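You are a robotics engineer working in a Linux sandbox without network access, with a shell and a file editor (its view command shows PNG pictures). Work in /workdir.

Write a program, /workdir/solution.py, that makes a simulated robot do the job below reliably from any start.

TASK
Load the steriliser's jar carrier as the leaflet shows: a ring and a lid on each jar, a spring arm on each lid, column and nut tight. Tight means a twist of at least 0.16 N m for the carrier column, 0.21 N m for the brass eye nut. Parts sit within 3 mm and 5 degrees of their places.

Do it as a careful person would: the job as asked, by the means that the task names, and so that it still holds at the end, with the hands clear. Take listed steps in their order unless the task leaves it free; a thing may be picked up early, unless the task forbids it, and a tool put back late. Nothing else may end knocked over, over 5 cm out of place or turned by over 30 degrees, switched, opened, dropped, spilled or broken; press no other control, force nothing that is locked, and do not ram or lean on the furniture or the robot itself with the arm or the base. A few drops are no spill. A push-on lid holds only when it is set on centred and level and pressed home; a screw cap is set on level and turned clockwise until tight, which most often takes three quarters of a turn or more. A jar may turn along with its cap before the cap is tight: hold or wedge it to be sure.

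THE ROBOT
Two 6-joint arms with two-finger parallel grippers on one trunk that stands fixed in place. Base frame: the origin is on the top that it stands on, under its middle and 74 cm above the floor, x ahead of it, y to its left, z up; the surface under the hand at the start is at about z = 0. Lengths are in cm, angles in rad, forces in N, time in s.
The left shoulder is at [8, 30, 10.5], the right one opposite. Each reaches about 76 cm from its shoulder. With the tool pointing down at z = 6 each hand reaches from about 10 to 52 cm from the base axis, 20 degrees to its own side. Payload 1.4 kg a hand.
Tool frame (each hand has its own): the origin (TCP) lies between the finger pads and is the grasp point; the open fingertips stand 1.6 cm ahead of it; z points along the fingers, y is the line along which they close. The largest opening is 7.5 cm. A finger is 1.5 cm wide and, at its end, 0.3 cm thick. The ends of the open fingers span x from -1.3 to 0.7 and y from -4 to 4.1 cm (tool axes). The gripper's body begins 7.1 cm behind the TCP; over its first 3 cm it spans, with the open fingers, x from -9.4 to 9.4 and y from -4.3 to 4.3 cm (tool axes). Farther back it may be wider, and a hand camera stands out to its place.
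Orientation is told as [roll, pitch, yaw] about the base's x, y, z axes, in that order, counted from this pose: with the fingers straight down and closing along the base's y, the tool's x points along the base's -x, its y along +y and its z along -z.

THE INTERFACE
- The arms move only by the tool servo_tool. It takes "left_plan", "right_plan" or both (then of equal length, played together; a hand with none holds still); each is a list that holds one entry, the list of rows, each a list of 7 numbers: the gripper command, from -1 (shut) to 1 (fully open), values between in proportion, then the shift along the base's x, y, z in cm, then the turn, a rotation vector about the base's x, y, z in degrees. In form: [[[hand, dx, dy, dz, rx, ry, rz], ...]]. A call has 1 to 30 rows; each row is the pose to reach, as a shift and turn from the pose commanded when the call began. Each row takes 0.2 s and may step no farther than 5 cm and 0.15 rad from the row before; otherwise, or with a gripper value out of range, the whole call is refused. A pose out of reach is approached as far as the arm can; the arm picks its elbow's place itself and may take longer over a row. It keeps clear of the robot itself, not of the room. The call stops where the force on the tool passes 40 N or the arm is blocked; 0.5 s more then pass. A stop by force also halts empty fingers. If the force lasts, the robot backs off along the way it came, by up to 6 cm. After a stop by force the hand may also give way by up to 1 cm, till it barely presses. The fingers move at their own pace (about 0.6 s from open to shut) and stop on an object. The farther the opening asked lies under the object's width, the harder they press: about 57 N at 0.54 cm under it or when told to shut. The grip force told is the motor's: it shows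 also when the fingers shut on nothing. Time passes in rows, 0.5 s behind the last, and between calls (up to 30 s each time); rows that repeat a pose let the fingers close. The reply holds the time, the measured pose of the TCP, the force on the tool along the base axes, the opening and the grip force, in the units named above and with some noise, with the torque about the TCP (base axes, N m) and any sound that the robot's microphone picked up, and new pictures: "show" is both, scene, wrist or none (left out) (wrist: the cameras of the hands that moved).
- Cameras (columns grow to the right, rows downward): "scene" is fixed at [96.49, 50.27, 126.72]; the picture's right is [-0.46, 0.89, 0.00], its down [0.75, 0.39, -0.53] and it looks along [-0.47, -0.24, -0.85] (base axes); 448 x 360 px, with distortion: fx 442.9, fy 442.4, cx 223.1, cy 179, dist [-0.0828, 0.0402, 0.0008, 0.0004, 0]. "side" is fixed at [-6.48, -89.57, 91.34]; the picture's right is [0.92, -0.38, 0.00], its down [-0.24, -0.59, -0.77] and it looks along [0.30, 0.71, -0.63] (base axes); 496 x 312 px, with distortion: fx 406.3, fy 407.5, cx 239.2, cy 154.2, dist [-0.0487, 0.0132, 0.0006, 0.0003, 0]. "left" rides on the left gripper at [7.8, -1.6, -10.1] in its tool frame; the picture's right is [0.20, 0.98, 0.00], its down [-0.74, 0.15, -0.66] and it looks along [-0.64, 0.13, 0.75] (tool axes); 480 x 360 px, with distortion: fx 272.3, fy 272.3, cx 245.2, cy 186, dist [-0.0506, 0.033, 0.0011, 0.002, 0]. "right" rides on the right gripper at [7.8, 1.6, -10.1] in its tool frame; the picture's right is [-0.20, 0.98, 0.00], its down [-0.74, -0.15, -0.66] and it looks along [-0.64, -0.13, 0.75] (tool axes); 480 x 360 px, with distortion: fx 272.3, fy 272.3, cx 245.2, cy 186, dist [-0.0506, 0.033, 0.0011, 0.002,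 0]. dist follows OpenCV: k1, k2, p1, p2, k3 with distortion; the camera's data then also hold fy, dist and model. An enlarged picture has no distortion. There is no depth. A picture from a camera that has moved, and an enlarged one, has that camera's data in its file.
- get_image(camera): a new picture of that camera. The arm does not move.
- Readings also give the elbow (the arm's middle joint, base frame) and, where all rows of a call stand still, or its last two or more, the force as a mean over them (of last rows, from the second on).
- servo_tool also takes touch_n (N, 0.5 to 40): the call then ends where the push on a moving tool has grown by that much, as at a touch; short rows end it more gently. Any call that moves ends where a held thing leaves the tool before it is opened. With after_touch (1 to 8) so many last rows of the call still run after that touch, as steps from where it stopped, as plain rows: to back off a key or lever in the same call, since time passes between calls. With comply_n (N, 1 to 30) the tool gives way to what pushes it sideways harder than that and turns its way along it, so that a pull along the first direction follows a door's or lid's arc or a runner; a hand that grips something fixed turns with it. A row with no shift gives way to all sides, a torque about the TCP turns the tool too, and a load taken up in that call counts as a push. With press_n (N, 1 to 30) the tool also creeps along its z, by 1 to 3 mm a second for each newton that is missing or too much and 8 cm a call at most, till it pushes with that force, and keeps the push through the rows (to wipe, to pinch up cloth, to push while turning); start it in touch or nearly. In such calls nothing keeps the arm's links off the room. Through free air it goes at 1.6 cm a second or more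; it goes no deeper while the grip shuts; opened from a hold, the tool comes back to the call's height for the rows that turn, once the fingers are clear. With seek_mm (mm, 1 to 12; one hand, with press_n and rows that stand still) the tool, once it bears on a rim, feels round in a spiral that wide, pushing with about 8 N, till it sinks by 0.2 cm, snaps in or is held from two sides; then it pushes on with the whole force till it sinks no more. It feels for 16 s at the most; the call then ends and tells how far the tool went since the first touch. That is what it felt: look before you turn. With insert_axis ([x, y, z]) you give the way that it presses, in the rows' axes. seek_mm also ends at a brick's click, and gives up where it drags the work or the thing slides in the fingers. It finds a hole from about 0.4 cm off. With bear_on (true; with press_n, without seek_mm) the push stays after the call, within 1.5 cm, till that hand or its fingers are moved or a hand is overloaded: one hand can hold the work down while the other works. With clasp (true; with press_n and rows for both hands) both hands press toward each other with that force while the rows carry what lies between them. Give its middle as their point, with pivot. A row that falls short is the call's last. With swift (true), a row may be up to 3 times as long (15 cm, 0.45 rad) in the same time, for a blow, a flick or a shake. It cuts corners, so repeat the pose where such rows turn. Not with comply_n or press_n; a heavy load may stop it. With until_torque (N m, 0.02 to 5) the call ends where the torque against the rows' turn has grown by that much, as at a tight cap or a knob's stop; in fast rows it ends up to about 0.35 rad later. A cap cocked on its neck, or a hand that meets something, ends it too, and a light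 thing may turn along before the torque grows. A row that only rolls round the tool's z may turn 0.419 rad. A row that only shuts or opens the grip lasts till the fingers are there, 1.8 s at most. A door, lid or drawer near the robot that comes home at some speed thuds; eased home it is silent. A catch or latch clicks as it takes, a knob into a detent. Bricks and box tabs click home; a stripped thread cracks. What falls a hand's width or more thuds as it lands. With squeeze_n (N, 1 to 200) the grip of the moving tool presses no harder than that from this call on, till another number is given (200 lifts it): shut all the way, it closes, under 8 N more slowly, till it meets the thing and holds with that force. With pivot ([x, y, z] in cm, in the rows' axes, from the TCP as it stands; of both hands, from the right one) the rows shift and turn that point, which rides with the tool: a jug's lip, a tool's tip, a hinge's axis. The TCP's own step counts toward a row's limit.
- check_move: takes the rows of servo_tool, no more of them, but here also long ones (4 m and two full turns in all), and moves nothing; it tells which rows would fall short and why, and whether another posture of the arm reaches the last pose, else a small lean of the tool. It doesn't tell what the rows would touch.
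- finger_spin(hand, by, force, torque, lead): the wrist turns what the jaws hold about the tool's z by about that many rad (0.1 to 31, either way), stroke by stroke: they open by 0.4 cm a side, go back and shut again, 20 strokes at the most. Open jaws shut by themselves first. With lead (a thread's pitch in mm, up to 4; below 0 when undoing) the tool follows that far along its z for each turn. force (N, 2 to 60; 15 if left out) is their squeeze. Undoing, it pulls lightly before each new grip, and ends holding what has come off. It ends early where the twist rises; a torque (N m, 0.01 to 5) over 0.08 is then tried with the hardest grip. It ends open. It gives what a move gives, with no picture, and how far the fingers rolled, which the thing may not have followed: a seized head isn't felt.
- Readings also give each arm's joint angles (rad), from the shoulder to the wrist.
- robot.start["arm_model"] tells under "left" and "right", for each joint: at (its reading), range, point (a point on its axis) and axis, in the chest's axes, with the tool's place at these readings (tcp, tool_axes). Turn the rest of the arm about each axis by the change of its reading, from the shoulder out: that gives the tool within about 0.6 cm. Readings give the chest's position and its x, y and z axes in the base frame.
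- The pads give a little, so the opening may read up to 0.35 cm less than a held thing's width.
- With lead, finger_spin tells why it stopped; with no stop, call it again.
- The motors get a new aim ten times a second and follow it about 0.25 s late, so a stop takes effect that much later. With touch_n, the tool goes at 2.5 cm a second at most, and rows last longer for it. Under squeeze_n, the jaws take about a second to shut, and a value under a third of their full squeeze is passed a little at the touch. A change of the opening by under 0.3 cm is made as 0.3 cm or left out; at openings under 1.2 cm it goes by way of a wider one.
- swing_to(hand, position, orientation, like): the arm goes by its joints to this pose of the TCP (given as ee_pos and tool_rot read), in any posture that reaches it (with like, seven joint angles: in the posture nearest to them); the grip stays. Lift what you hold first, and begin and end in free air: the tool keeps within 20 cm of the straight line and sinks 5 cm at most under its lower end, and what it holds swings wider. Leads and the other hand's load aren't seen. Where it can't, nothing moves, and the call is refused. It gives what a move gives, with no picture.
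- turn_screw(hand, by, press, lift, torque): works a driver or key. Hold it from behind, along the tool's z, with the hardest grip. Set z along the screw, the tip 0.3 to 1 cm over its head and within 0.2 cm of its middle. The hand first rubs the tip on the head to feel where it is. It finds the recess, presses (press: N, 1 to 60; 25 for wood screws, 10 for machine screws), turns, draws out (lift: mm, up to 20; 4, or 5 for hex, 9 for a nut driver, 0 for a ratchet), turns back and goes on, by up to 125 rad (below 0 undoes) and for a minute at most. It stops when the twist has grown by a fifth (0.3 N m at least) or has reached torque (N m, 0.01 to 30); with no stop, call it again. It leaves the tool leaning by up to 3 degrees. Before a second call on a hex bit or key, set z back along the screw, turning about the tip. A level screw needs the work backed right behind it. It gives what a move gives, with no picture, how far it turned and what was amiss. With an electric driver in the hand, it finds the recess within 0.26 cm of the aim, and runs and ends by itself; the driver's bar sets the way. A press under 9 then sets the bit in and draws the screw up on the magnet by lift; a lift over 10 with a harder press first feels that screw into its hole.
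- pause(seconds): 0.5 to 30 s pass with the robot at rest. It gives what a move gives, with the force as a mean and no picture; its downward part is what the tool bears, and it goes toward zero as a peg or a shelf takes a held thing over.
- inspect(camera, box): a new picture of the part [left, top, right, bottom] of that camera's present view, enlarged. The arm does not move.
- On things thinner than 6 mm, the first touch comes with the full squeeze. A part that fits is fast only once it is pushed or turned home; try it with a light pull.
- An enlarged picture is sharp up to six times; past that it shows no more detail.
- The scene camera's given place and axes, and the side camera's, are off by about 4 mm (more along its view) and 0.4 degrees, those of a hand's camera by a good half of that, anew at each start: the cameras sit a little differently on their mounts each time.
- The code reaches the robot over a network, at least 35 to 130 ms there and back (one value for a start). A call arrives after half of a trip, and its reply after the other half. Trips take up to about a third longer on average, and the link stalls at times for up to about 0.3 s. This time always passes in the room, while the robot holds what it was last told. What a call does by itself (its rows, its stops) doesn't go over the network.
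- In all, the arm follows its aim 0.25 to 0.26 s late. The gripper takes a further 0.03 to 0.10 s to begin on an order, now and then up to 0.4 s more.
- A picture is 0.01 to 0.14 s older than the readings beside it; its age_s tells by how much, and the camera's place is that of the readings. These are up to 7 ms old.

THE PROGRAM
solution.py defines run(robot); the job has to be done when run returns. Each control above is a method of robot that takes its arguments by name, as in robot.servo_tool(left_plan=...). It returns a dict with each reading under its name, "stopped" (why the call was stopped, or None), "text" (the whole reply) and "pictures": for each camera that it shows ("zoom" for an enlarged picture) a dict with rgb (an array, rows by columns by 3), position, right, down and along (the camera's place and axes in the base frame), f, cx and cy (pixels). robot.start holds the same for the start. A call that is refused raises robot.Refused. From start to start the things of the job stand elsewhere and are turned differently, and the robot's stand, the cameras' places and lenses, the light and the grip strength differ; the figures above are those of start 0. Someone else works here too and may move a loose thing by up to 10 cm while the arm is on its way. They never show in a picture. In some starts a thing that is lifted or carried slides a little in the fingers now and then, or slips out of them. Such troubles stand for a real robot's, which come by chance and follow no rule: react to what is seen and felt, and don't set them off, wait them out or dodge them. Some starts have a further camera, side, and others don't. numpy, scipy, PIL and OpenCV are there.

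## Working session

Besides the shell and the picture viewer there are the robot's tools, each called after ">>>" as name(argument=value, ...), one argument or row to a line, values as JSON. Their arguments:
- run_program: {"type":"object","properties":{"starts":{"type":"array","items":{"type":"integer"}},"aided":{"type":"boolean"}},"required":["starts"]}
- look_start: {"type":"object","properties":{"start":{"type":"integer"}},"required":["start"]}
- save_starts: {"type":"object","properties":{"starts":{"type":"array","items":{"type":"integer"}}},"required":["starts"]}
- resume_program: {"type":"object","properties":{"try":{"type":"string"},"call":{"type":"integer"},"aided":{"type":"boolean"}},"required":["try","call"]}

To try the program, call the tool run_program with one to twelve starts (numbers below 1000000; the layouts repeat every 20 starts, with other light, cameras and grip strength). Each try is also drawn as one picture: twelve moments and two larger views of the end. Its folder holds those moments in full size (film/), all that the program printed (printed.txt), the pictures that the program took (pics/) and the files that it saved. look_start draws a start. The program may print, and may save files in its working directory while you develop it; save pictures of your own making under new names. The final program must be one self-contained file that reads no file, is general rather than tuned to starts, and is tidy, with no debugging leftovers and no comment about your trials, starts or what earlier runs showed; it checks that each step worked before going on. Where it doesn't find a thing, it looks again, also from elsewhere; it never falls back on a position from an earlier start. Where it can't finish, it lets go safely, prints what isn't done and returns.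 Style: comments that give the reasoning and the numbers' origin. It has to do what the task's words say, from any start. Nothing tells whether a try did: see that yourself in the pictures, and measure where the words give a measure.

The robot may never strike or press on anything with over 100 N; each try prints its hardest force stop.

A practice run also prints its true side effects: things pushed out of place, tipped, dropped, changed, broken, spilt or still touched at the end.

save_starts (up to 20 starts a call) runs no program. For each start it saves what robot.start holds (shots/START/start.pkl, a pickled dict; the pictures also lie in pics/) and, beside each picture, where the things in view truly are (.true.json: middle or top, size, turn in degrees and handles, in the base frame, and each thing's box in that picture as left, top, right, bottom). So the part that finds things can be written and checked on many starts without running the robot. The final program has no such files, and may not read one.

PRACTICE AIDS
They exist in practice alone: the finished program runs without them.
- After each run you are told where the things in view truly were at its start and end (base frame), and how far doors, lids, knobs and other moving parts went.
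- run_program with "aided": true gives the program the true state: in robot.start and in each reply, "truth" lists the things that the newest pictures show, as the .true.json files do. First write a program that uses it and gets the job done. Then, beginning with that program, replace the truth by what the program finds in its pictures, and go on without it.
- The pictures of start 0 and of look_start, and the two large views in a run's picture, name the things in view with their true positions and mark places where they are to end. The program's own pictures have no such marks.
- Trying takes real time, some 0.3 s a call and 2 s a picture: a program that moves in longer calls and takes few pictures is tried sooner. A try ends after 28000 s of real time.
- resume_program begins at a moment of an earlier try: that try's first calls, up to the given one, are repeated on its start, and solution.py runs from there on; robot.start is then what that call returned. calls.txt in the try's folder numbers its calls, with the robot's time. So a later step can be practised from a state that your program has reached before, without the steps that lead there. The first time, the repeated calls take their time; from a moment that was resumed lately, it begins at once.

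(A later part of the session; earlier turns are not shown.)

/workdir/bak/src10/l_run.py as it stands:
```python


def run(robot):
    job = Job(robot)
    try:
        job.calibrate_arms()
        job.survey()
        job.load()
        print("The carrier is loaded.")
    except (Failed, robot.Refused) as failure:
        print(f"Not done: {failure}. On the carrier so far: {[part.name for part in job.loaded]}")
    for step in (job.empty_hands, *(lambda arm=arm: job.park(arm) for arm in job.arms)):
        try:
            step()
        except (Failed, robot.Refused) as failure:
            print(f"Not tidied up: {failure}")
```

```bash
cd /workdir; ls; wc -l src/*.py; cat src/i_find.py
```

```text
bak
dev
pics
runs
shots
solution.py
src
start0
v
   189 src/a_geo.py
   329 src/b_arm.py
    94 src/c_plate.py
    36 src/d_calibrate.py
   413 src/e_parts.py
   143 src/f_fit.py
   145 src/g_room.py
   147 src/i_find.py
   287 src/j_scout.py
   490 src/k_job.py
    21 src/l_run.py
  2294 total


# ---------------------------------------------------------------- finding things

KINDS = (Ring, Lid, Nut, Jar, Spring, Column)


def hues(rgb):
    level = np.log(rgb.astype(np.float32) + 6)
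    return np.stack([level[..., 0] - level[..., 1], level[..., 1] - level[..., 2], level.mean(-1)], -1)


def share(views, test, height, unless=None):
    """For each cell of the table, at a height, the share of the views that show a colour there, and their weight."""
    points, total, weight = Ground.points + height * Z, 0, 0
    for view in views:
        colours = np.moveaxis(hues(cv2.GaussianBlur(view.rgb, (0, 0), 0.7)) - view.grey, -1, 0)
        pixels, sight = view.pixels(points), view.pose[:3, 3] - points
        counts = view.sees(pixels) * (sight @ view.pose[:3, 2] < 0) * (30 / norm(sight)) ** 2
        if unless is not None:
            counts = counts * (1 - view.sample(unless(*colours).astype(np.float32), pixels))
        total, weight = total + counts * view.sample(test(*colours).astype(np.float32), pixels), weight + counts
    return total / (weight + 0.05), weight


def disc(radius):
    return cv2.getStructuringElement(cv2.MORPH_ELLIPSE, (2 * round(radius / Ground.step) + 1,) * 2)


def map_ground(views, plate, feet):
    """The mats are the large blue patches; tall is what is large and neither table nor mat in nearly all views."""
    points = Ground.points
    on_plate = norm(flat(points - plate.middle)) < Plate.radius + 1
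    blue = lambda red, yellow, light: (red < -0.1) & (yellow < -0.06)
    wood = lambda red, yellow, light: (red > 0.15) & (yellow > 0.2)
    patches = ((share(views, blue, MAT_TOP, Jar.coloured)[0] > 0.45) & ~on_plate).astype(np.uint8)
    patches = cv2.morphologyEx(cv2.morphologyEx(patches, cv2.MORPH_OPEN, disc(1)), cv2.MORPH_CLOSE, disc(1.5))
    mats = np.zeros_like(patches)
    for outline in cv2.findContours(patches, cv2.RETR_EXTERNAL, cv2.CHAIN_APPROX_NONE)[0]:
        if cv2.contourArea(outline) * Ground.step ** 2 > 150:
            corners = cv2.boxPoints(cv2.minAreaRect(outline))
            cv2.fillConvexPoly(mats, (16 * corners).round().astype(np.int32), 1, shift=4)
    table, weight = share(views, wood, 0, Jar.coloured)
    by_robot = (points[..., 0] < 11) & (np.min([np.abs(points[..., 1] - y) for y in (0, *feet[:, 1])], 0) < 13)
    clear = ((table > 0.5) | (mats > 0) | on_plate) & ~by_robot
    other = ((table < 0.2) & (weight > 0.2) & ~clear & (points[..., 0] > 11)).astype(np.uint8)
    tall = cv2.morphologyEx(cv2.morphologyEx(other, cv2.MORPH_CLOSE, disc(1.5)), cv2.MORPH_OPEN, disc(4)) > 0
    # Small things on the table are parts, which are kept track of by themselves.
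    clear = cv2.morphologyEx(clear.astype(np.uint8), cv2.MORPH_CLOSE, disc(4)) > 0
    return Ground(mats > 0, tall, clear & ~tall)


def candidates(kind, views, heights, allowed):
    """Places where the views show a patch of a part's colour and shape, the best first."""
    side = np.arange(-10, 10.1, Ground.step)
    offsets = np.stack(np.broadcast_arrays(side[:, None], side, 0), -1)
    shapes = {}
    for spin in spins(24)[:12]:
        inside = kind.covers(*np.moveaxis(place(spin, offsets)[..., :2], -1, 0)).astype(np.uint8)
        around = cv2.dilate(inside, disc(2)) - cv2.dilate(inside, disc(1))
        shapes[inside.tobytes()] = inside / inside.sum() - 0.7 * around / around.sum()
    fits = []
    for height in heights:
        colour = share(views, kind.coloured, height)[0]
        # Seen at a slant, a tall part leaves a streak; the blur puts the peak in its middle.
        fit = np.max([cv2.filter2D(colour, -1, shape) for shape in shapes.values()], 0)
        fits.append(cv2.GaussianBlur(fit, (0, 0), 3 if kind is Jar else 0.5) * allowed)
    best, found = np.max(fits, 0), []
    while best.max() > 0.15 and len(found) < kind.count + 7:
        cell = np.unravel_index(best.argmax(), best.shape)
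        found.append((best[cell], Ground.points[cell] + Z * heights[np.argmax([fit[cell] for fit in fits])]))
        best[norm(Ground.points - Ground.points[cell]) < 3.5] = 0
    return found


def leaning_ring(views, plate):
    """The ring on edge, in or against the carrier, along which the views show most of its colour."""
    colour = np.stack([share(views, Ring.coloured, height)[0] for height in np.arange(0, 9, Ground.step)], -1)
    cells, found = np.argwhere(norm(Ground.points - flat(plate.middle))[..., None] < Plate.radius + 3), []
    for direction, tilt, foot in itertools.product(range(0, 360, 15), range(50, 90, 12), (0, 0.6, 1.2, 1.8)):
        pose = frame(Z * (foot + Ring.radius * np.sin(tilt * DEG)), rot(heading(direction * DEG) * tilt * DEG))
        steps = (place(pose, circle((Ring.radius + Ring.hole) / 2, 0, 24)) / Ground.step).round().astype(int)
        fit = colour[tuple((cells[:, None] + steps).T)].mean(0)
        found.append((fit.max(), shifted(pose, Ground.points[tuple(cells[fit.argmax(), :2])])))
    return Ring(max(found, key=lambda each: each[0])[1])


def best_fit(kind, poses, views, doubt):
    """Fit a part from each of these poses, roughly; then the likeliest three in earnest."""
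    if len(poses) > 3:
        rough = [fit_edges(kind, pose, views, doubt, (0.9, 0.6, 0.35, 0.2)) for pose in poses]
        poses = [pose for pose, _ in sorted(rough, key=lambda fit: -fit[1])[:3]]
    return max((fit_edges(kind, pose, views, doubt) for pose in poses), key=lambda fit: fit[1])


def identify(guess, views):
    """Poses of a part whose main body is about where a guess has it, the likeliest first, and how well they agree."""
    kind, point = type(guess), guess.bulk

    def worth(view):
        shown = view.sees(view.pixels(guess.range)).mean()
        return (shown ** 3 * view.focal[0] / norm(view.pose[:3, 3] - point)
                * ((point - view.pose[:3, 3]) @ view.pose[:3, 2] > 0))

    # However it is turned, it rests on the same ground.
    parts = [guess] + [kind(frame(rotation=rotation)) for rotation in kind.attitudes()]
    groups = [[shifted(part.pose, flat(point - part.bulk) + Z * (guess.bottom - part.bottom))
               for part in parts if part.lies == lies] for lies in (False, True)]
    views, doubt = sorted(views, key=worth)[-3:], [0.7] * 3 + [kind.slope] * 2 + [0.15]
    fits = [best_fit(kind, group, views, doubt) for group in groups if group]
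    if kind is Jar:
        # The filling fits as well end for end; only the glass round it tells the ends apart.
        fits.append(fit_edges(kind, fits[1][0] @ end_for_end(sum(kind.filling)), views, doubt))
    # Some parts lie only after a mishap, and from afar look much the same then.
    fits.sort(key=lambda fit: -fit[1] * (0.7 if kind.fallen and kind(fit[0]).lies else 1))
    if kind is not Column:
        return fits
    # The column's long edges also fit some way along itself, and end for end: only its stud tells the ends apart.
    fits = [best_fit(kind, [fits[0][0] @ frame(Z * slide) for slide in (0, -1.2, 1.2, -2.4, 2.4)], views, doubt)]
    if kind(fits[0][0]).lies:
        fits.append(fit_edges(kind, fits[0][0] @ end_for_end(kind.body), views, doubt))
    return [max(fits, key=lambda fit: sum(agreement(Stud, fit[0] @ frame(Z * (kind.height - below)), view)
                                          for below in (Stud.height, 2 * Stud.height) for view in views))]


def detect(kind, views, room, heights, hints):
    """The parts of a kind that the views may show and the room doesn't know of yet, the likeliest first."""
    ground = room.ground
    # The leaflet has pictures of the parts and a grey border, and the robot's own foot plates are grey.
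    allowed = np.where(ground.to_tall > 0, 1, 0.6) * (ground.to_tall > -1.5) * (ground.to_clear < 1)
    patches = candidates(kind, views, heights, allowed)
    if kind is Column:
        rise = Column.body - Column.radius
        patches += [(strength, point - rise * Z)
                    for strength, point in candidates(ColumnTop, views, heights + rise, allowed)]
    found, usual = [], kind(frame(rotation=kind.attitudes()[0]))
    guesses = [(strength, kind(shifted(usual.pose, point - usual.bulk))) for strength, point in patches]
    for strength, guess in guesses + [(0.5, hint) for hint in hints]:
        if all(part.distance(guess.bulk) > 0.3 or not isinstance(part, kind) for part in room.parts):
            pose, score = identify(guess, views)[0]
            if score > 0.6 * kind.sure:
                found.append((score + strength / 2, kind(pose)))
    parts = []
    for _, part in sorted(found, key=lambda each: -each[0]):
        if not room.knows(part, parts):
            parts.append(part)
    return parts
```

```bash
cd /workdir; cat src/j_scout.py
```

```text
# ---------------------------------------------------------------- looking

class Scout:
    """Finds out, with the hands' cameras, where the hands and the parts truly are."""

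    def __init__(self, robot):
        self.arms = self.left, self.right = Arm(robot, "left"), Arm(robot, "right")
        self.room = Room(self.arms)
        self.plate, self.loaded = None, []
        self.random = np.random.default_rng(0)  # makes a second look or attempt differ from the first
        self.parked = set()
        self.phantoms = []  # parts that were made out from afar but did not show from near by

    def gets_to(self, arm, *poses):
        """Go to the first of these poses that there is a way to, if any."""
        self.parked.discard(arm)
        return any(q is not None and self.room.travel(arm, q) for q in map(arm.posture, poses))

    def go(self, arm, *poses):
        if not self.gets_to(arm, *poses):
            raise Failed(f"the {arm.side} arm finds no way to {poses[0][:3, 3].round()}")

    def park(self, arm):
        if arm not in self.parked:
            self.go(arm, arm.leaning(arm.foot + 24 * heading(np.sign(arm.foot[1]) * 65 * DEG) + 20 * Z, 15 * DEG))
            self.parked.add(arm)

    def make_way(self, arm):
        """Get the other arm out of this one's way."""
        self.park(self.left if arm is self.right else self.right)
        self.parked.discard(arm)

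    # -- calibration

    def spot_plate(self):
        """Look round with the left hand till the plate is found; gives its rough middle."""
        arm = self.left
        for (reach, height), direction in itertools.product(((20, 17), (32, 15)), (-20, 15, -50, 45)):
            outward = heading(direction * DEG)
            self.go(arm, arm.leaning(arm.foot + reach * outward + height * Z, 8 * DEG))
            found = find_plate(arm.look(), arm.tip + 10 * outward, 26)
            if found is not None:
                return flat(found[:3, 3])
        raise Failed("the carrier base was not found")

    def calibration_postures(self, arm, middle, count):
        """Postures that show the plate and differ as much as they can, in an order that makes short ways."""
        found, outward = [], rot(Z * bearing(middle - arm.foot))
        for _ in range(1500):
            lean, side, roll, distance = self.random.uniform([-15, -35, -112, 24], [35, 35, 112, 42])
            tool = outward @ rot(-Y * lean * DEG) @ rot(X * side * DEG) @ rot(Z * roll * DEG) @ DOWN
            sight = tool @ arm.eye[:3, :3] @ unit(np.array([0, -0.25, 1]))  # above the fingertips
            pose = frame(middle - distance * sight - tool @ arm.eye[:3, 3], tool)
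            # The leaflet stands beyond the plate; near the foot the hand would meet its own arm.
            reach = norm(flat(place(pose, HAND[:, :3]) - arm.foot))
            if (sight[2] < -0.6 and 13 < reach.min() and reach.max() < max(42, norm(middle - arm.foot) - 8)
                    and self.room.clearance(arm, [pose], hand_balls(OPENING))[0] > 2):
                q = arm.posture(pose)
                found += [] if q is None else [q]
            if len(found) > 6 * count:
                break
        chosen = found[:1]
        while len(chosen) < min(count, len(found)):
            chosen.append(max(found, key=lambda q: norm(np.array(chosen) - q).min()))
        return sorted(chosen, key=lambda q: q[5])

    def calibrate_arm(self, arm, middle, count, plate=None):
        """Learn an arm's errors, and its camera's white, from the plate. Gives the plate's pose,
        or None if the views don't agree within 1 mm, as when the plate was moved meanwhile."""
        views, greys = [], []
        for q in self.calibration_postures(arm, middle, count):
            if self.room.travel(arm, q):
                view = arm.look(middle + circle(Plate.radius + 1, PLATE_TOP))
                view.plate = find_plate(view, middle, 15)
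                if view.plate is not None:
                    pixels = view.pixels(place(view.plate, np.r_[circle(3, PLATE_TOP), circle(8, PLATE_TOP)]))
                    greys.append(hues(view.sample(view.rgb, pixels))[view.sees(pixels)])
                    views.append(view)
        if len(views) <= count / 2:
            return None
        plate, misfit = calibrate(arm, views, plate)
        arm.grey = np.median(np.concatenate(greys), 0)
        return plate if misfit < 0.1 else None

    def calibrate_arms(self):
        for _ in range(4):
            pose = self.calibrate_arm(self.left, self.spot_plate(), 12)
            self.park(self.left)
            if pose is None:
                continue
            self.make_way(self.right)
            agreed = self.calibrate_arm(self.right, pose[:3, 3], 8, pose) is not None
            self.make_way(self.left)
            # The plate ties the two arms together only if it has stayed where it was.
            if agreed and norm(self.spot_plate() - flat(pose[:3, 3])) < 1:
                self.plate = Plate(pose)
                self.room.parts.append(self.plate)
                return
        raise Failed("the arms could not be calibrated on the carrier base")

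    # -- looking round

    def lookouts(self, arm):
        """Tool poses to look from: above everything on the table, and too near the foot to meet the leaflet."""
        side = np.sign(arm.foot[1])
        tools = np.array([arm.leaning(arm.foot + reach * heading(direction) + Z * height, lean * DEG, roll * DEG)
                          for direction in side * np.arange(-75, 121, 15) * DEG for reach in (17, 24, 31, 38)
                          for height, lean in ((15, 0), (19, 15), (23, 30)) for roll in (0, 55, -55, 105, -105)])
        tools = tools[arm.leeway(tools) > 0.05]
        tools = tools[norm(flat(place_all(tools, HAND[:, :3]) - arm.foot)).max(1) < 42]
        return tools[self.room.clearance(arm, tools, arm.balls, arm.held) > 2]

    def scan(self, arm, points, most):
        """Views that show each of these points about three times, picked greedily."""
        self.make_way(arm)
        if not arm.held:
            arm.open_to(OPENING)
        tools, chosen, seen = self.lookouts(arm), [], np.zeros(len(points))
        # Beyond 7 pixels a cm a view shows no more of the parts' shapes.
        worth = np.array([np.minimum(arm.sharpness(tool, points) / 7, 1) * self.random.uniform(0.85, 1)
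                          for tool in tools])
        while len(chosen) < min(most, len(tools)):
            gains = np.sum(np.exp(-seen / 1.5) - np.exp(-(seen + worth) / 1.5), 1)
            if gains.max() < 0.01 * len(points):
                break
            chosen.append(arm.posture(tools[gains.argmax()]))
            seen += worth[gains.argmax()]
            worth[gains.argmax()] = 0
        chosen = [q for q in chosen if q is not None]
        while chosen:
            q = chosen.pop(int(np.argmin([norm(q - arm.q) for q in chosen])))
            if self.room.travel(arm, q):
                yield arm.look()

    def nearest_arm(self, point):
        return min(self.arms, key=lambda arm: norm(point - arm.foot))

    def look_down(self, arm, part):
        """Go to a lookout, near by if it can be, that shows a part well."""
        self.make_way(arm)
        tools = self.lookouts(arm)
        sharpness = np.array([arm.sharpness(tool, part.range) for tool in tools])
        worth = ((sharpness.min(1) + 0.2 * sharpness.mean(1)) * self.random.uniform(0.9, 1, len(tools))
                 - 0.6 * norm(arm.postures(tools) - arm.q))
        self.go(arm, *tools[np.argsort(-worth)[:3]])

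    def confirm(self, part, views, heights):
        """Take an enlarged picture of a part that was made out from afar, and settle how it lies."""
        kind, arm = type(part), self.nearest_arm(part.middle)
        self.look_down(arm, part)
        view = arm.look(np.r_[part.surround, part.range])
        polish = lambda pose: fit_edges(kind, pose, [view], [0.3] * 3 + [0.05] * 3)
        part.pose, score = max((polish(pose) for pose, _ in identify(part, views + [view])), key=lambda fit: fit[1])
        if score < 1.2 * part.sure:
            # From afar it may have been misjudged altogether, so the new picture is also searched by itself.
            for other in detect(kind, [view], self.room, heights, ())[:1]:
                pose, rival = polish(other.pose)
                if rival > 1.15 * score:
                    part.pose, score = pose, rival
        return score > 0.9 * part.sure

    def missing(self, kind):
        return kind.count - sum(isinstance(part, kind) for part in self.room.parts)

    def make_out(self, views, kinds, lifts=(0,), hints=()):
        """Put the missing parts that the views show on the map: the likeliest from left to right, then the rest."""
        heights = {kind: kind.level + np.array(lifts) for kind in kinds if self.missing(kind)}
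        found = [(max(rank + 1 - self.missing(kind), 0), -part.middle[1], part) for kind in heights
                 for rank, part in enumerate(detect(kind, views, self.room, heights[kind], hints))]
        for *_, part in sorted(found, key=lambda each: each[:2]):
            kind = type(part)
            # Once, a part may have been moved meanwhile; twice at one place, something only looks like it.
            if self.missing(kind) and self.confirm(part, views, heights[kind]) and not self.room.knows(part):
                if sum(isinstance(other, kind) and norm(other.bulk - part.bulk) < 5 for other in self.phantoms) < 2:
                    self.room.parts.append(part)

    def survey(self):
        """Look over the whole table, from new places each time, until every part is found."""
        views = []
        for _ in range(3):
            self.room.unknown = max(self.room.unknown, TALLEST)
            for arm, (low, high) in ((self.left, (12, 80)), (self.right, (-42, 20))):
                points = np.array(list(itertools.product(range(0, 67, 3), range(low, high, 3), [2.0])))
                views += self.scan(arm, points[np.abs(norm(flat(points - arm.foot)) - 37.5) < 26.5], 10)
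            if not self.loaded:
                self.room.ground = map_ground(views, self.plate, np.array([arm.foot for arm in self.arms]))
            self.make_out(views, KINDS)
            if not any(map(self.missing, KINDS)):
                break
        self.room.unknown = 0.0

    def search(self, part):
        """Find a part again that was moved or has slipped: first round its last place, then everywhere."""
        arm = self.left if self.left.held else self.nearest_arm(part.middle)
        around = flat(part.middle) + np.concatenate([circle(radius, 2, 4 * radius) for radius in (2, 6, 10, 14)])
        if part is self.plate:
            self.room.unknown = max([TALLEST] + [place(each.pose, each.hull)[:, 2].max() for each in self.loaded])
            for view in itertools.chain(*(self.scan(self.left, around, 4) for _ in range(2))):
                if self.move_plate(follow_plate(view, part.pose, 12)):
                    self.room.unknown = 0.0
                    return
            raise Failed("the carrier base was not found again")
        self.room.parts.remove(part)
        self.phantoms += [] if part.proven else [part]
        self.room.unknown = TALLEST
        # It may have come down on the jars, if any are in the carrier; on the bare plate its colour hides the column.
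        on_plate = norm(flat(part.middle - self.plate.middle)) < 14
        lifts = (0, Jar.shoulder) if on_plate and self.loaded else (0,)
        offsets = [0 * X] + [*circle(2.5, 0, 6), *circle(5, 0, 12)] * bool(on_plate and isinstance(part, Column))
        hints = [part] + [type(part)(shifted(part.pose, offset + Z * (MAT_TOP - part.bottom))) for offset in offsets]
        views = list(self.scan(arm, around, 5))
        if on_plate and isinstance(part, Ring):
            for view, other in itertools.product(views, (each for each in self.room.parts if isinstance(each, Ring))):
                view.hide(place(other.pose, other.hull))
            hints.append(leaning_ring(views, self.plate))
        self.make_out(views, [type(part)], lifts, hints)
        if self.missing(type(part)):
            self.survey()
        self.room.unknown = 0.0

    # -- close looks

    def observe(self, arm, part, shift=0.5, tilt=0.1):
        """Fit a part, expected within this shift (cm) and tilt, to an enlarged picture; tells whether it shows."""
        kind, views, held = type(part), [arm.look(part.surround)], part is arm.held
        # A lying part is often seen end-on, which tells less of its height and slope than is known already.
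        freedom = np.array([1, 1, 0.35, 0.2, 0.2, 1] if part.lies and not held else [1] * 6)
        pose, score = fit_edges(kind, part.pose, views, np.repeat([shift, tilt], 3) * freedom)
        if not (held or part.lies):
            # The edges of what lies under glass can tilt a free fit, so the expected tilt gets fits of its own.
            fits = [fit_edges(kind, shifted(part.pose, offset), views, [0.2] * 3 + [0.01] * 3, FINE)
                    for offset in (0 * X, *circle(0.2, 0, 6))]
            pose, score = max((pose, score), *fits, key=lambda fit: fit[1])
        # It may lie farther off than one fit reaches, and slides by up to 2 cm in the fingers.
        # Such a fit has to be clearly the better one.
        steps = np.r_[np.diag([1, 1, 1, 0.25, 0.25, 0.3]) * freedom, [np.r_[0, 0, 0, 0.5 * part.axis]]]
        starts = [shifted(turned(part.pose, rot(step[3:]), part.middle), step[:3]) for step in np.r_[steps, -steps]]
        starts += [shifted(part.pose, -2 * Z)] * held
        other, rival = best_fit(kind, starts, views, np.repeat([0.7, 0.15], 3) * freedom)
        if rival > max(1.2 * score, part.sure):
            pose, score = other, rival
        if score > 0.7 * part.sure:
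            part.pose, part.proven = pose, True
        return score > 0.7 * part.sure

    def examine(self, arm, part):
        if not self.observe(arm, part):
            raise Lost(part)

    def observe_held(self, arm):
        """See how the part sits in the fingers now, since it may have slid; tells whether it shows."""
        arm.held.pose = arm.pose @ arm.hold
        shows = self.observe(arm, arm.held, 0.2, 0.07)
        arm.hold = inverse(arm.pose) @ arm.held.pose
        return shows

    def observe_plate(self, arm):
        """Follow the plate's pose; tells whether enough of it shows."""
        view = arm.look(self.plate.pose[:3, 3] + circle(Plate.radius + 0.5, PLATE_TOP))
        load = [part for part in self.loaded if isinstance(part, (Jar, Lid))]
        return self.move_plate(follow_plate(view, self.plate.pose, 1.5, load))

    def observe_seat(self, arm, seat):
        """Find a seat by the plate and by the part under it, which has a millimetre of play.

        Where the jars hide the plate, that part alone has to do."""
        play, part = 0.1 if self.observe_plate(arm) else 0.5, seat.under
        seat.shift = np.zeros(3)
        if part is not None:
            pose, score = fit_edges(type(part), part.pose, [arm.look(part.surround)], [play / 2] * 3 + [0.003] * 3,
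                                    (0.1 + play, *FINE))
            if score > min(part.sure, 0.3):  # the held part covers half of it
                shift = place(pose, part.height * Z) - place(part.pose, part.height * Z)
                seat.shift = unit(shift) * min(norm(shift), play)
                return
        if play > 0.1:
            raise Lost(self.plate)

    def move_plate(self, pose):
        """Take over a new pose of the plate, if there is one, for all that is on it too."""
        if pose is not None:
            change = pose @ inverse(self.plate.pose)
            for part in (self.plate, *self.loaded):
                part.pose = change @ part.pose
        return pose is not None
```

```bash
cd /workdir; cat src/k_job.py src/l_run.py
```

```text
# ---------------------------------------------------------------- the job

# Where to aim next (cm) when a part has come down on the rim; a stud catches within about 1 mm.
FEELERS = [np.zeros(3)] * 2 + [size * heading(angle * DEG) for size, angles in
                               ((0.1, (0, 180, 90, 270)), (0.17, (45, 225, 135, 315))) for angle in angles]
# The twist (N m) that the joints' friction can feign, with a margin: at rest, where the aims lie
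# in the middle of their friction bands, and on the move, where the last joint's 0.15 and the others' add.
FEIGNED_TWIST = 0.14, 0.38
WIDE = 3.0  # how much wider than a screwed part the fingers open: on their way back they stray by up to 1 cm


class Job(Scout):
    """Loads the carrier in the leaflet's order. The plate lies out of the right arm's reach,
    so the left hand puts everything on, and the right one brings what is too far for it."""

    def __init__(self, robot):
        super().__init__(robot)
        self.missed = []  # the tool's poses at which the fingers have missed a part

    # -- planning

    def best_goal(self, arm, part, grip, goals, rise, slack=0.0):
        """Of the poses that goals(grip) offers for a part, the least awkward one, with its cost."""
        poses, costs = goals(grip)
        costs = costs + self.room.awkwardness(arm, poses @ grip, part, part.width + 1.2, rise, slack)
        return (costs.min(), poses[costs.argmin()]) if len(poses) else (np.inf, None)

    def best_grip(self, arm, part, goals, rise=2.5):
        """The grip with which an arm can best take a part to one of the goals, with its cost."""
        best = np.inf, None
        if not part.grips():
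            return best
        costs, grips = map(np.array, zip(*part.grips()))
        tools = part.pose @ grips
        costs += self.room.awkwardness(arm, tools, part, part.width + part.spare)
        costs += self.random.uniform(0, 0.1, len(costs))
        for missed in self.missed:
            costs += 2 * (norm(place_all(tools, HAND[:, :3]) - place(missed, HAND[:, :3])).max(1) < 6)
        for i in np.argsort(costs):
            if costs[i] >= best[0] - 0.2:
                break
            cost = costs[i] + self.best_goal(arm, part, grips[i], goals, rise)[0]
            best = (cost, grips[i]) if cost < best[0] else best
        return best

    def spots(self, arm, part, size):
        """Clear, level places for a part that suit both this arm and the left one, with their costs."""
        ground = self.room.ground
        points = ground.points[::3, ::3].reshape(-1, 3)
        points = points + np.outer(ground.height(points), Z)
        gaps = np.min([-ground.at(ground.to_clear, points), np.abs(ground.at(ground.to_mat, points))]
                      + [other.distance(points + 0.5 * Z) - 1.5 for other in self.room.parts if other is not part], 0)
        own, left = (norm(flat(points - each.foot)) for each in (arm, self.left))
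        # The arms work best 25 to 38 cm from their feet, and away from the robot's pole.
        drawbacks = np.array([left - 38, own - 42, 25 - left, 25 - own, 22 - norm(points), size + 4 - gaps])
        # The mats have pegs of their own colour, which the map doesn't show.
        costs = np.maximum(drawbacks, 0).sum(0) / 4 + norm(points - part.middle) / 40 + 1.5 * (points[:, 2] > 0)
        chosen = []
        for i in np.argsort(costs):
            if gaps[i] > size + 1 and left[i] < 46 and all(norm(points[i] - points[j]) > 4 for j in chosen):
                chosen.append(i)
                if len(chosen) == 14:
                    break
        return points[chosen], costs[chosen]

    def standing_goals(self, arm, part):
        points, costs = self.spots(arm, part, part.radius)
        totter = part.totter if part.lies else 0.0
        poses = np.array([frame(point) @ spin for point in points + Z * part.base * np.sin(totter)
                          for spin in spins(24)])

        def goals(grip):
            # Whatever tilt the part makes good by itself keeps the hand that much farther from the table.
            tilt = frame(rotation=rot(unit(cross(grip[:3, 2], -Z)) * totter))
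            return poses.reshape(-1, 4, 4) @ tilt, np.repeat(costs, 24)
        return goals

    def lying_goals(self, arm, part):
        """Ways to lay a part on its side so that one of the hands can then stand it up."""
        points, costs = self.spots(arm, part, max(part.radius, part.height / 2))
        way = heading(bearing(part.axis))
        level = along(part.pose, way, part.radius * Z - way * part.height / 2)
        poses = np.array([frame(point) @ spin @ level for point in points for spin in spins(24)]).reshape(-1, 4, 4)
        # Grips at 45 to 50 degrees to its axis serve both lying and standing.
        grips = [grip for cost, grip in type(part)(level).grips() if cost == 0 and 0.62 < -grip[2, 2] < 0.73]
        then = np.min([self.room.awkwardness(each, poses @ grip, part, part.width + part.spare)
                       for each in self.arms for grip in grips], 0)
        good, any_side = np.isfinite(then), part.upside_down

        def goals(grip):
            # It keeps the side that it lies on; from upside down, it comes to lie where the fingers point.
            roll = any_side * (bearing(-Z @ level[:3, :3]) - bearing(grip[:3, 2]))
            return poses[good] @ frame(rotation=rot(Z * roll)), (np.repeat(costs, 24) + 2 * then)[good]
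        return goals

    # -- taking and leaving

    def approach(self, arm, part, tool):
        """Bring the open fingers round a part, looking on the way; tells whether they have got there.

        The robot's own guard may hold the hand back, or a finger may come down on something."""
        arm.line(tool(part.clear), step=1)
        arm.settle(tool(part.clear), within=0.2, tries=2)
        if norm(arm.tip - tool(part.clear)[:3, 3]) > 1:
            return False
        self.observe(arm, part, 0.2, 0.04)
        arm.line(tool(0.7), step=0.5)
        sink = 0.0
        for _ in range(4):
            # Friction leaves a stretched arm millimetres high or low; aiming lower presses with a few newtons at most.
            arm.edge_to(shifted(tool(0), -sink * Z), free=False)
            off = arm.tip - tool(0)[:3, 3]
            if norm(off) > 1.5 or (norm(flat(off)) < 0.2 and -0.3 < off[2] < 0.13):  # a little too deep does no harm
                break
            sink = np.clip(sink + 0.7 * (off[2] - np.clip(off[2], -0.25, 0.05)), -0.5, 0.6)
        return norm(off) < 0.9

    def take(self, arm, part, grip):
        """Take a part with this grip, unless a look from near by, or an obstacle, calls for another."""
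        self.make_way(arm)
        opening, planned = part.width + part.spare, part.pose
        arm.open_to(opening)
        # A fit may spin a part about its axis, which is nothing to the fingers.
        tool = lambda back: drawn_back(along(planned, part.axis, part.pose[:3, 3]) @ grip, back)
        if not self.gets_to(arm, *(tool(back) for back in (6, 4.5, part.clear))):
            return self.missed.append(tool(0))
        self.examine(arm, part)
        if (between(part.axis, planned[:3, 2]) > 20 * DEG
                or np.isinf(self.room.awkwardness(arm, tool(0)[None], part, opening, slack=0.15)[0])):
            return
        if not self.approach(arm, part, tool):
            self.withdraw(arm, opening)
            return self.missed.append(tool(0))
        arm.open_to(0, 3, squeeze_n=part.squeeze)
        # The pads give 0.35 cm; a ring's wall has to be told from its faces, though.
        tolerance = 0.3 if isinstance(part, Ring) and not part.lies else 0.6
        if arm.width < EMPTY or abs(arm.width - part.width) > tolerance:
            self.missed.append(tool(0))
            self.withdraw(arm, opening)
            raise Lost(part)
        arm.held, arm.hold = part, part.gripped(inverse(arm.pose) @ part.pose, grip)
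        self.lift(arm)
        self.observe_held(arm)

    def lift(self, arm):
        """Lift the part just taken by 2.3 cm, or on till it is out of the nook that it lay in."""
        inward, goal = unit(flat(arm.foot - arm.tip)), arm.pose
        for rise in np.arange(2.3, TALLEST + 1):
            # At the end of its reach the arm can only lift a part by drawing it in as well.
            lifts = (shifted(arm.pose, rise * Z + way * inward) for way in (0, 0.7, 1.5))
            goal = next((lift for lift in lifts if arm.straight([lift]) is not None), goal)
            if self.room.clearance(arm, [goal], arm.balls, arm.held)[0] > 0.6:
                break
        arm.line(goal, step=0.6)

    def withdraw(self, arm, width):
        """Open, and leave along the fingers; where that is too high for the arm, partly to the side."""
        arm.follow([arm.q], free=False)
        arm.open_to(width, 3)
        for back, aside in ((4, 0), (3, 0), (2, 3), (2, -3), (1, 3), (1, -3)):
            lifted = drawn_back(arm.pose, back, 0.5)
            path = arm.straight([lifted, lifted @ frame(-aside * X)], 0.8)
            if path is not None:
                arm.follow(path, free=False)
                return

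    def release(self, arm):
        part = arm.let_go()
        self.withdraw(arm, part.width + min(part.spare - 0.5, 1.4))
        return part

    def set_down(self, arm, goals):
        part = arm.held
        tool = lambda height: shifted(goal, Z * height) @ inverse(arm.hold)
        for _ in range(3):
            # The part never sits in the fingers just as planned, which may cost the last of the room.
            hold, (cost, goal) = arm.hold, self.best_goal(arm, part, inverse(arm.hold), goals, 2.5, slack=1.2)
            if not np.isfinite(cost):
                raise Failed(f"there is no place to set the {part.name} down")
            self.go(arm, tool(2.4), tool(1.5))
            self.observe_held(arm)
            if alike(hold, arm.hold):
                break
        arm.line(tool(0.7), step=0.5)
        arm.edge_to(tool(0.3), twist=2.0, free=False)
        arm.line(tool(-0.1), step=0.15, free=False, push=(0, 1))
        part.pose = arm.pose @ arm.hold
        # The mats' pegs and bars are a centimetre high.
        if self.room.ground.height(part.middle) and part.middle[2] - type(part)(goal).middle[2] > 0.7:
            self.room.parts.append(Holder(part))
            arm.line(tool(2.4), step=0.5, free=False)
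            raise Failed(f"something lies where the {part.name} was to be set down")
        self.release(arm)
        if not part.lies:
            part.pose = along(part.pose, Z, flat(goal[:3, 3]) + Z * self.room.ground.height(goal[:3, 3]))
        self.examine(arm, part)

    def bring(self, part):
        """Stand a part where the left hand can take it well, or lay it so that it can be stood up."""
        for make_goals in (self.standing_goals, self.lying_goals)[:1 + bool(part.lies and part.waists)]:
            options = [(arm, make_goals(arm, part)) for arm in self.arms]
            (cost, grip), arm, goals = min(((self.best_grip(arm, part, goals), arm, goals) for arm, goals in options),
                                           key=lambda option: option[0][0])
            if np.isfinite(cost):
                self.take(arm, part, grip)
                if arm.held:
                    self.set_down(arm, goals)
                return True
        return False

    # -- putting on

    def line_up(self, arm, seat):
        """Hold the part just over its seat and look at both, until neither turns out to be elsewhere."""
        height = 1.4 if seat.kind is Ring else seat.rim + 1.2
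        aside = frame(-1.6 * X * isinstance(seat.under, Stud))  # straight over the stud, the part would hide it
        near = lambda grip, poses: (poses, norm(poses[:, :3, 0] - (arm.pose @ arm.hold)[:3, 0])
                                    * (norm(flat(arm.tip - seat.pose[:3, 3])) < 4))
        for _ in range(4):
            cost, goal = self.best_goal(arm, arm.held, inverse(arm.hold), lambda grip: near(grip, seat.poses(grip)),
                                        height, slack=0.2)
            if not np.isfinite(cost):
                break
            tool, before = shifted(goal, Z * height) @ inverse(arm.hold) @ aside, (seat.pose, arm.hold)
            if norm(tool[:3, 3] - arm.tip) > 1 or norm(rotvec(tool @ inverse(arm.pose))) > 0.15:
                self.go(arm, shifted(tool, 0.6 * Z), tool)
            arm.line(tool, step=0.4)
            self.observe_seat(arm, seat)
            if self.observe_held(arm) and all(map(alike, before, (seat.pose, arm.hold))):
                return
        raise Failed(f"the {seat.kind.name} could not be lined up with its place")

    def lower(self, arm, seat):
        """Lower the held part into its seat. It creeps, since the joints stick and slip by a millimetre or two."""
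        part = arm.held
        for feeler in FEELERS:
            self.line_up(arm, seat)
            home, foot = seat.home(arm.pose @ arm.hold), arm.hold[:3, 3]
            tool = lambda height: shifted(home, feeler + Z * height) @ inverse(arm.hold)
            height = lambda: place(arm.pose, foot)[2] - home[2, 3]
            for above in (1.0, 0.7, 0.4, 0.2, 0.05)[not isinstance(seat.under, Stud):]:
                arm.edge_to(tool(seat.rim + above), foot, part.twist, free=above > 0.3)
            arm.edge_to(tool(seat.rim - 0.5), foot, part.twist, free=False, push=(0, 1))
            if height() < seat.rim - 0.15:
                arm.line(shifted(arm.pose, Z * (part.thread - 0.05 - height())), step=0.25, free=False, push=(0, 1.5))
                if height() < part.thread + min(0.35, seat.rim / 2):
                    return
            arm.line(shifted(arm.pose, Z * (seat.rim + 1.2 - height())), step=0.4, free=False)
        self.empty_hands()
        if seat.kind is Lid:
            # A lid looks almost the same upside down, but then it cannot go over the neck.
            part.pose = frame(flat(part.middle) + Z * self.room.ground.height(part.middle)) @ end_for_end(part.height)
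        raise Failed(f"the {part.name} did not go down into its place")

    def hook(self, arm, seat):
        """Dip the ring's free side round the neck and draw it against it, which centres it for its short fall."""
        self.line_up(arm, seat)
        grip = inverse(arm.hold)
        pinch = unit(flat(place(grip, 1.1 * Z)))
        direction = bearing((arm.pose @ arm.hold)[:3, :3] @ pinch)
        for gap, above in ((0.3, 1.1), (0.3, 0.7), (0.2, 0.4), (0.1, 0.25), (-0.05, 0.2), (-0.2, 0.2)):
            arm.edge_to(seat.hooked(grip, direction, gap, above) @ grip, place(arm.hold, -Ring.hole * pinch), 1.5,
                        free=gap > 0.15)

    def nudge(self, seat, ring):
        """Push a ring that hangs askew on the neck from its low side until the finger meets the jar.

        The ring then touches the neck there, so its high side is free to drop."""
        arm = self.left
        self.make_way(arm)
        low = unit(flat(seat.off(ring) + Ring.radius * ring.axis))
        # The fingers stand as round a lid, but reach half a centimetre below the shoulder.
        beside = Lid(frame(seat.pose[:3, 3] - 0.7 * Z + flat(seat.off(ring)) / 2))
        ways = list(itertools.product((90, -90), (0, 12, -12, 24, -24), (0, 15, -15, 30, -30)))
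        tools = np.array([beside.pose @ beside.grip(bearing(low) + (side + turn) * DEG, lean * DEG)
                          for side, turn, lean in ways])
        costs = self.room.awkwardness(arm, tools, ring, OPENING) + np.abs(ways) @ [0, 0.05, 0.02]
        if np.isinf(costs.min()):
            raise Failed("the hand cannot get at a ring that hangs askew")
        tool = tools[costs.argmin()]
        arm.open_to(OPENING)
        self.go(arm, *(drawn_back(tool, back) for back in (4, 2.5)))
        arm.line(tool, step=0.6, free=False)
        tool = shifted(tool, -flat(seat.off(ring)) / 2)
        arm.line(tool, step=0.3, free=False)
        arm.open_to(Jar.width + 1.2, 2)
        inward = -tool[:3, 1] * np.sign(tool[:3, 1] @ low)
        for way in (0.4, 0.65, 0.8, 0):
            arm.edge_to(shifted(tool, way * inward), free=False)
        self.withdraw(arm, OPENING)
        ring.pose = seat.home(ring.pose)
        self.check(seat, ring)

    # -- screwing

    def stroke(self, arm, seat):
        """Tool poses, 10 degrees apart, along the longest clockwise turn that the hand can make round a part."""
        part, runs = seat.part, []
        for lean in (0, 10, 20):
            tools = shifted(seat.pose, Z * part.thread / 2) @ spins(36)[::-1] @ part.grip(0, lean * DEG)
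            # The wrist's last joint cannot turn right round, so the circle is cut where it is farthest out.
            tools = np.roll(tools, -np.abs(arm.postures(tools)[:, 5]).argmax(), 0)
            gaps = self.room.clearance(arm, tools, hand_balls(part.width + WIDE), part)
            good = (arm.leeway(tools) > 0.15) & (gaps > 0)
            runs += [tools[list(run)] for ok, run in itertools.groupby(range(36), lambda i: good[i]) if ok]
            run = max(runs, key=len, default=[])
            if len(run) >= 8:
                return run[max(len(run) - 18, 0) // 2:][:18]
        raise Failed(f"the hand has no room to turn the {part.name}")

    def screw(self, seat):
        """Turn the part that sits on its thread clockwise, stroke by stroke, until it is tight."""
        arm, part, seated = self.left, seat.part, False
        opening = part.width + WIDE
        self.make_way(arm)
        arm.open_to(opening)
        first = self.stroke(arm, seat)[0]
        self.go(arm, *(drawn_back(first, back) for back in (4.5, 3.3, 2)))
        arm.line(drawn_back(first, part.clear), step=0.5)
        arm.settle(drawn_back(first, part.clear), within=0.2, tries=2)
        for strokes in range(20):
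            before = self.plate.pose
            self.observe_plate(arm)
            seated = seated or self.turned_along(before)
            tools = self.stroke(arm, seat)
            arm.line(tools[0], step=0.5)
            if norm(arm.tip - tools[0][:3, 3]) > 1.5:
                self.withdraw(arm, opening)
                raise Failed(f"the fingers did not get round the {part.name}")
            arm.settle(tools[0], within=0.08)
            # At 15 N the fingers slip at about 0.2 N m, which spares the thread on its four turns down.
            # That much can hide in the joints' friction, so after these the grip grows firmer.
            arm.open_to(0, 3, squeeze_n=50 if seated else 15 if strokes < 8 else 28)
            if abs(arm.width - part.width) > 0.55:
                self.withdraw(arm, opening)
                self.search(self.plate)
                self.loaded.remove(part)
                seat.part = None
                raise Lost(part)
            if seated and self.tighten(arm, part):
                self.withdraw(arm, opening)
                return
            seated = seated or self.run_down(arm, tools)
            arm.follow([arm.q], free=False)
            arm.open_to(opening, 2)
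            arm.line(*tools[norm(tools[:, :3, 0] - arm.pose[:3, 0]).argmin()::-1], step=2.6)
        raise Failed(f"the {part.name} did not come tight")

    def turned_along(self, before):
        return rotvec(self.plate.pose @ inverse(before))[2] < -3 * DEG

    @staticmethod
    def run_down(arm, tools):
        """One stroke; tells whether the part has met its seat. Running freely it takes under 0.1 N m.

        The light plate tends to turn along from then on, so the hand bears down and goes 20 degrees at a time."""
        push = 4
        for i in range(1, len(tools), 2):
            arm.line(*tools[i:i + 2], step=2.0, free=False, push=(push * (i > 1), push))
            if arm.torque[2] > 0.16:
                return True
        return False

    def tighten(self, arm, part):
        """Turn on in steps of 8 degrees; tells whether the twist has surely passed what is asked.

        The column comes to a hard stop, which shows as a sudden twist. The nut bends the spring and so
        tightens gradually, which shows in the readings at rest. The hand bears down meanwhile:
        the plate then turns along only at some 0.6 N m, which is tight as well."""
        push, start, stops, firm = 15, self.plate.pose, 0, 0
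        for _ in range(8):
            arm.follow([arm.q] * 3, free=False, push=(0, push))
            goal = turned(arm.pose, rot(-Z * 8 * DEG), self.plate.middle)
            limit = part.tight + FEIGNED_TWIST[1] - arm.torque[2]
            arm.line(goal, step=0.25, free=False, push=(push, push), until_torque=float(max(limit, 0.2)))
            stops += "torque" in str(arm.reply["stopped"])
            firm += arm.torque[2] > part.tight + FEIGNED_TWIST[0]
            self.observe_plate(arm)
            if stops == 2 or stops + firm >= 3 or self.turned_along(start):
                return True
        return False

    # -- the steps

    def loose(self, kind):
        """The parts of a kind that are not on yet, the nearest first."""
        parts = [part for part in self.room.parts if isinstance(part, kind) and part not in self.loaded]
        return sorted(parts, key=lambda part: norm(flat(part.middle - self.left.foot)))

    def check(self, seat, part):
        """Look whether a part sits in its seat; if so, it goes with the plate from now on."""
        self.observe_plate(self.left)
        self.examine(self.left, part)
        if seat.holds(part):
            part.pose = seat.home(part.pose)
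            seat.part = part
            self.loaded.append(part)

    def pick(self, seat):
        """Take a part for a seat with the left hand, or else bring one to where that can be done."""
        arm = self.left
        if self.room.unknown or not self.loose(seat.kind):
            self.survey()
        # One that has come down on the carrier is in the way of the others, most of all on this very seat.
        parts = self.loose(seat.kind)
        parts.sort(key=lambda part: norm(flat(part.middle - self.plate.middle)) > Plate.radius)
        parts = [part for part in parts if norm(flat(seat.off(part))) < 4] or parts
        for part in parts:
            if seat.holds(part):
                self.look_down(arm, part)
                return self.check(seat, part)
            if seat.kind is Ring and not part.lies and norm(flat(seat.off(part))) < 1.1:
                return self.nudge(seat, part)
            if not part.lies:
                cost, grip = self.best_grip(arm, part, lambda grip: (seat.poses(grip), 0.0), seat.rim + 1.2)
                if cost < 5:
                    return self.take(arm, part, grip)
        # If none can be got at, a neighbour has to make room.
        neighbours = sorted((other for other in self.loose(KINDS) if other not in parts
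                             and any(part.distance(other.middle) < other.radius + 6 for part in parts)),
                            key=lambda other: parts[0].distance(other.middle) - other.radius)
        if not any(self.bring(part) for part in parts + neighbours):
            self.room.daring += 0.7
            raise Failed(f"no hand can get the {seat.kind.name} to its place")

    def put(self, seat):
        (self.hook if seat.kind is Ring else self.lower)(self.left, seat)
        part = self.release(self.left)
        part.pose = seat.home(part.pose)
        self.check(seat, part)

    def fill(self, seat):
        """Go on from whatever state a mishap leaves, until the seat has its part."""
        failures, mishap, self.missed, self.room.daring = 0, None, [], 0.0
        for _ in range(30):
            try:
                if mishap is not None:
                    self.recover(mishap)
                    mishap = None
                if seat.part is not None:
                    if seat.part.thread:
                        self.screw(seat)
                    return seat.part
                (self.put if isinstance(self.left.held, seat.kind) else self.pick)(seat)
            except Failed as failure:
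                mishap, failures = failure, failures + (not isinstance(failure, Lost))
                if failures > 5:
                    raise
        raise Failed(f"the {seat.kind.name} could not be put on")

    def recover(self, mishap):
        print(mishap)
        before = self.plate.pose
        if isinstance(mishap, Lost):
            self.search(mishap.part)
        # A plate that is found where it was had only been hidden, which another grip may mend.
        if not isinstance(mishap, Lost) or (mishap.part is self.plate and alike(before, self.plate.pose)):
            self.empty_hands()

    def empty_hands(self):
        for arm in self.arms:
            if arm.held:
                self.set_down(arm, self.standing_goals(arm, arm.held))

    def load(self):
        """The heights are the parts' own, stacked: plate, jar's shoulder, ring, lid, spring's hub."""
        plate = self.plate
        shoulder = PLATE_TOP + Jar.shoulder
        lid_top = shoulder + Ring.height + Lid.height
        stud_top = PLATE_TOP + Column.height
        self.room.parts += [Holder(part) for part in self.loose((Ring, Spring))]
        self.fill(Seat(plate, Column, PLATE_TOP * Z, Plate.height - PLATE_TOP))
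        # The far cups come first: the hand leans in from the arm's side.
        cups = sorted(Plate.cups, key=lambda cup: -norm(flat(place(plate.pose, cup) - self.left.foot)))
        tops = [self.fill(Seat(plate, Jar, cup, Plate.height - PLATE_TOP)) for cup in cups]
        for kind, height in ((Ring, shoulder), (Lid, shoulder + Ring.height)):
            tops = [self.fill(Seat(plate, kind, flat(cup) + Z * height, PLATE_TOP + Jar.height - height, top))
                    for cup, top in zip(cups, tops)]
        stud = Stud(plate.pose @ frame((stud_top - Stud.height) * Z))
        self.loaded.append(stud)
        seats = [Seat(plate, kind, Z * height, stud_top - height, stud)
                 for kind, height in ((Spring, lid_top), (Nut, lid_top + Spring.height))]
        spring, _ = map(self.fill, seats)
        # The nut may have dragged the spring round with it.
        self.look_down(self.left, spring)
        self.observe_plate(self.left)
        if not (self.observe(self.left, spring) and seats[0].holds(spring)):
            raise Failed("the spring's arms are not seen on the lids")


def attempt(step, complaint):
    """Whatever goes wrong in a step, the hands still have to let go and get clear afterwards."""
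    try:
        step()
    except Exception as failure:
        print(f"{complaint}: {failure}")
        return False
    return True


def run(robot):
    job = Job(robot)
    if all(attempt(step, "Not done") for step in (job.calibrate_arms, job.survey, job.load)):
        print("The carrier is loaded.")
    else:
        print("On the carrier so far:", ", ".join(part.name for part in job.loaded) or "nothing")
    attempt(job.empty_hands, "Not set down")
    for arm in job.arms:
        attempt(lambda: job.park(arm), "Not parked")
```

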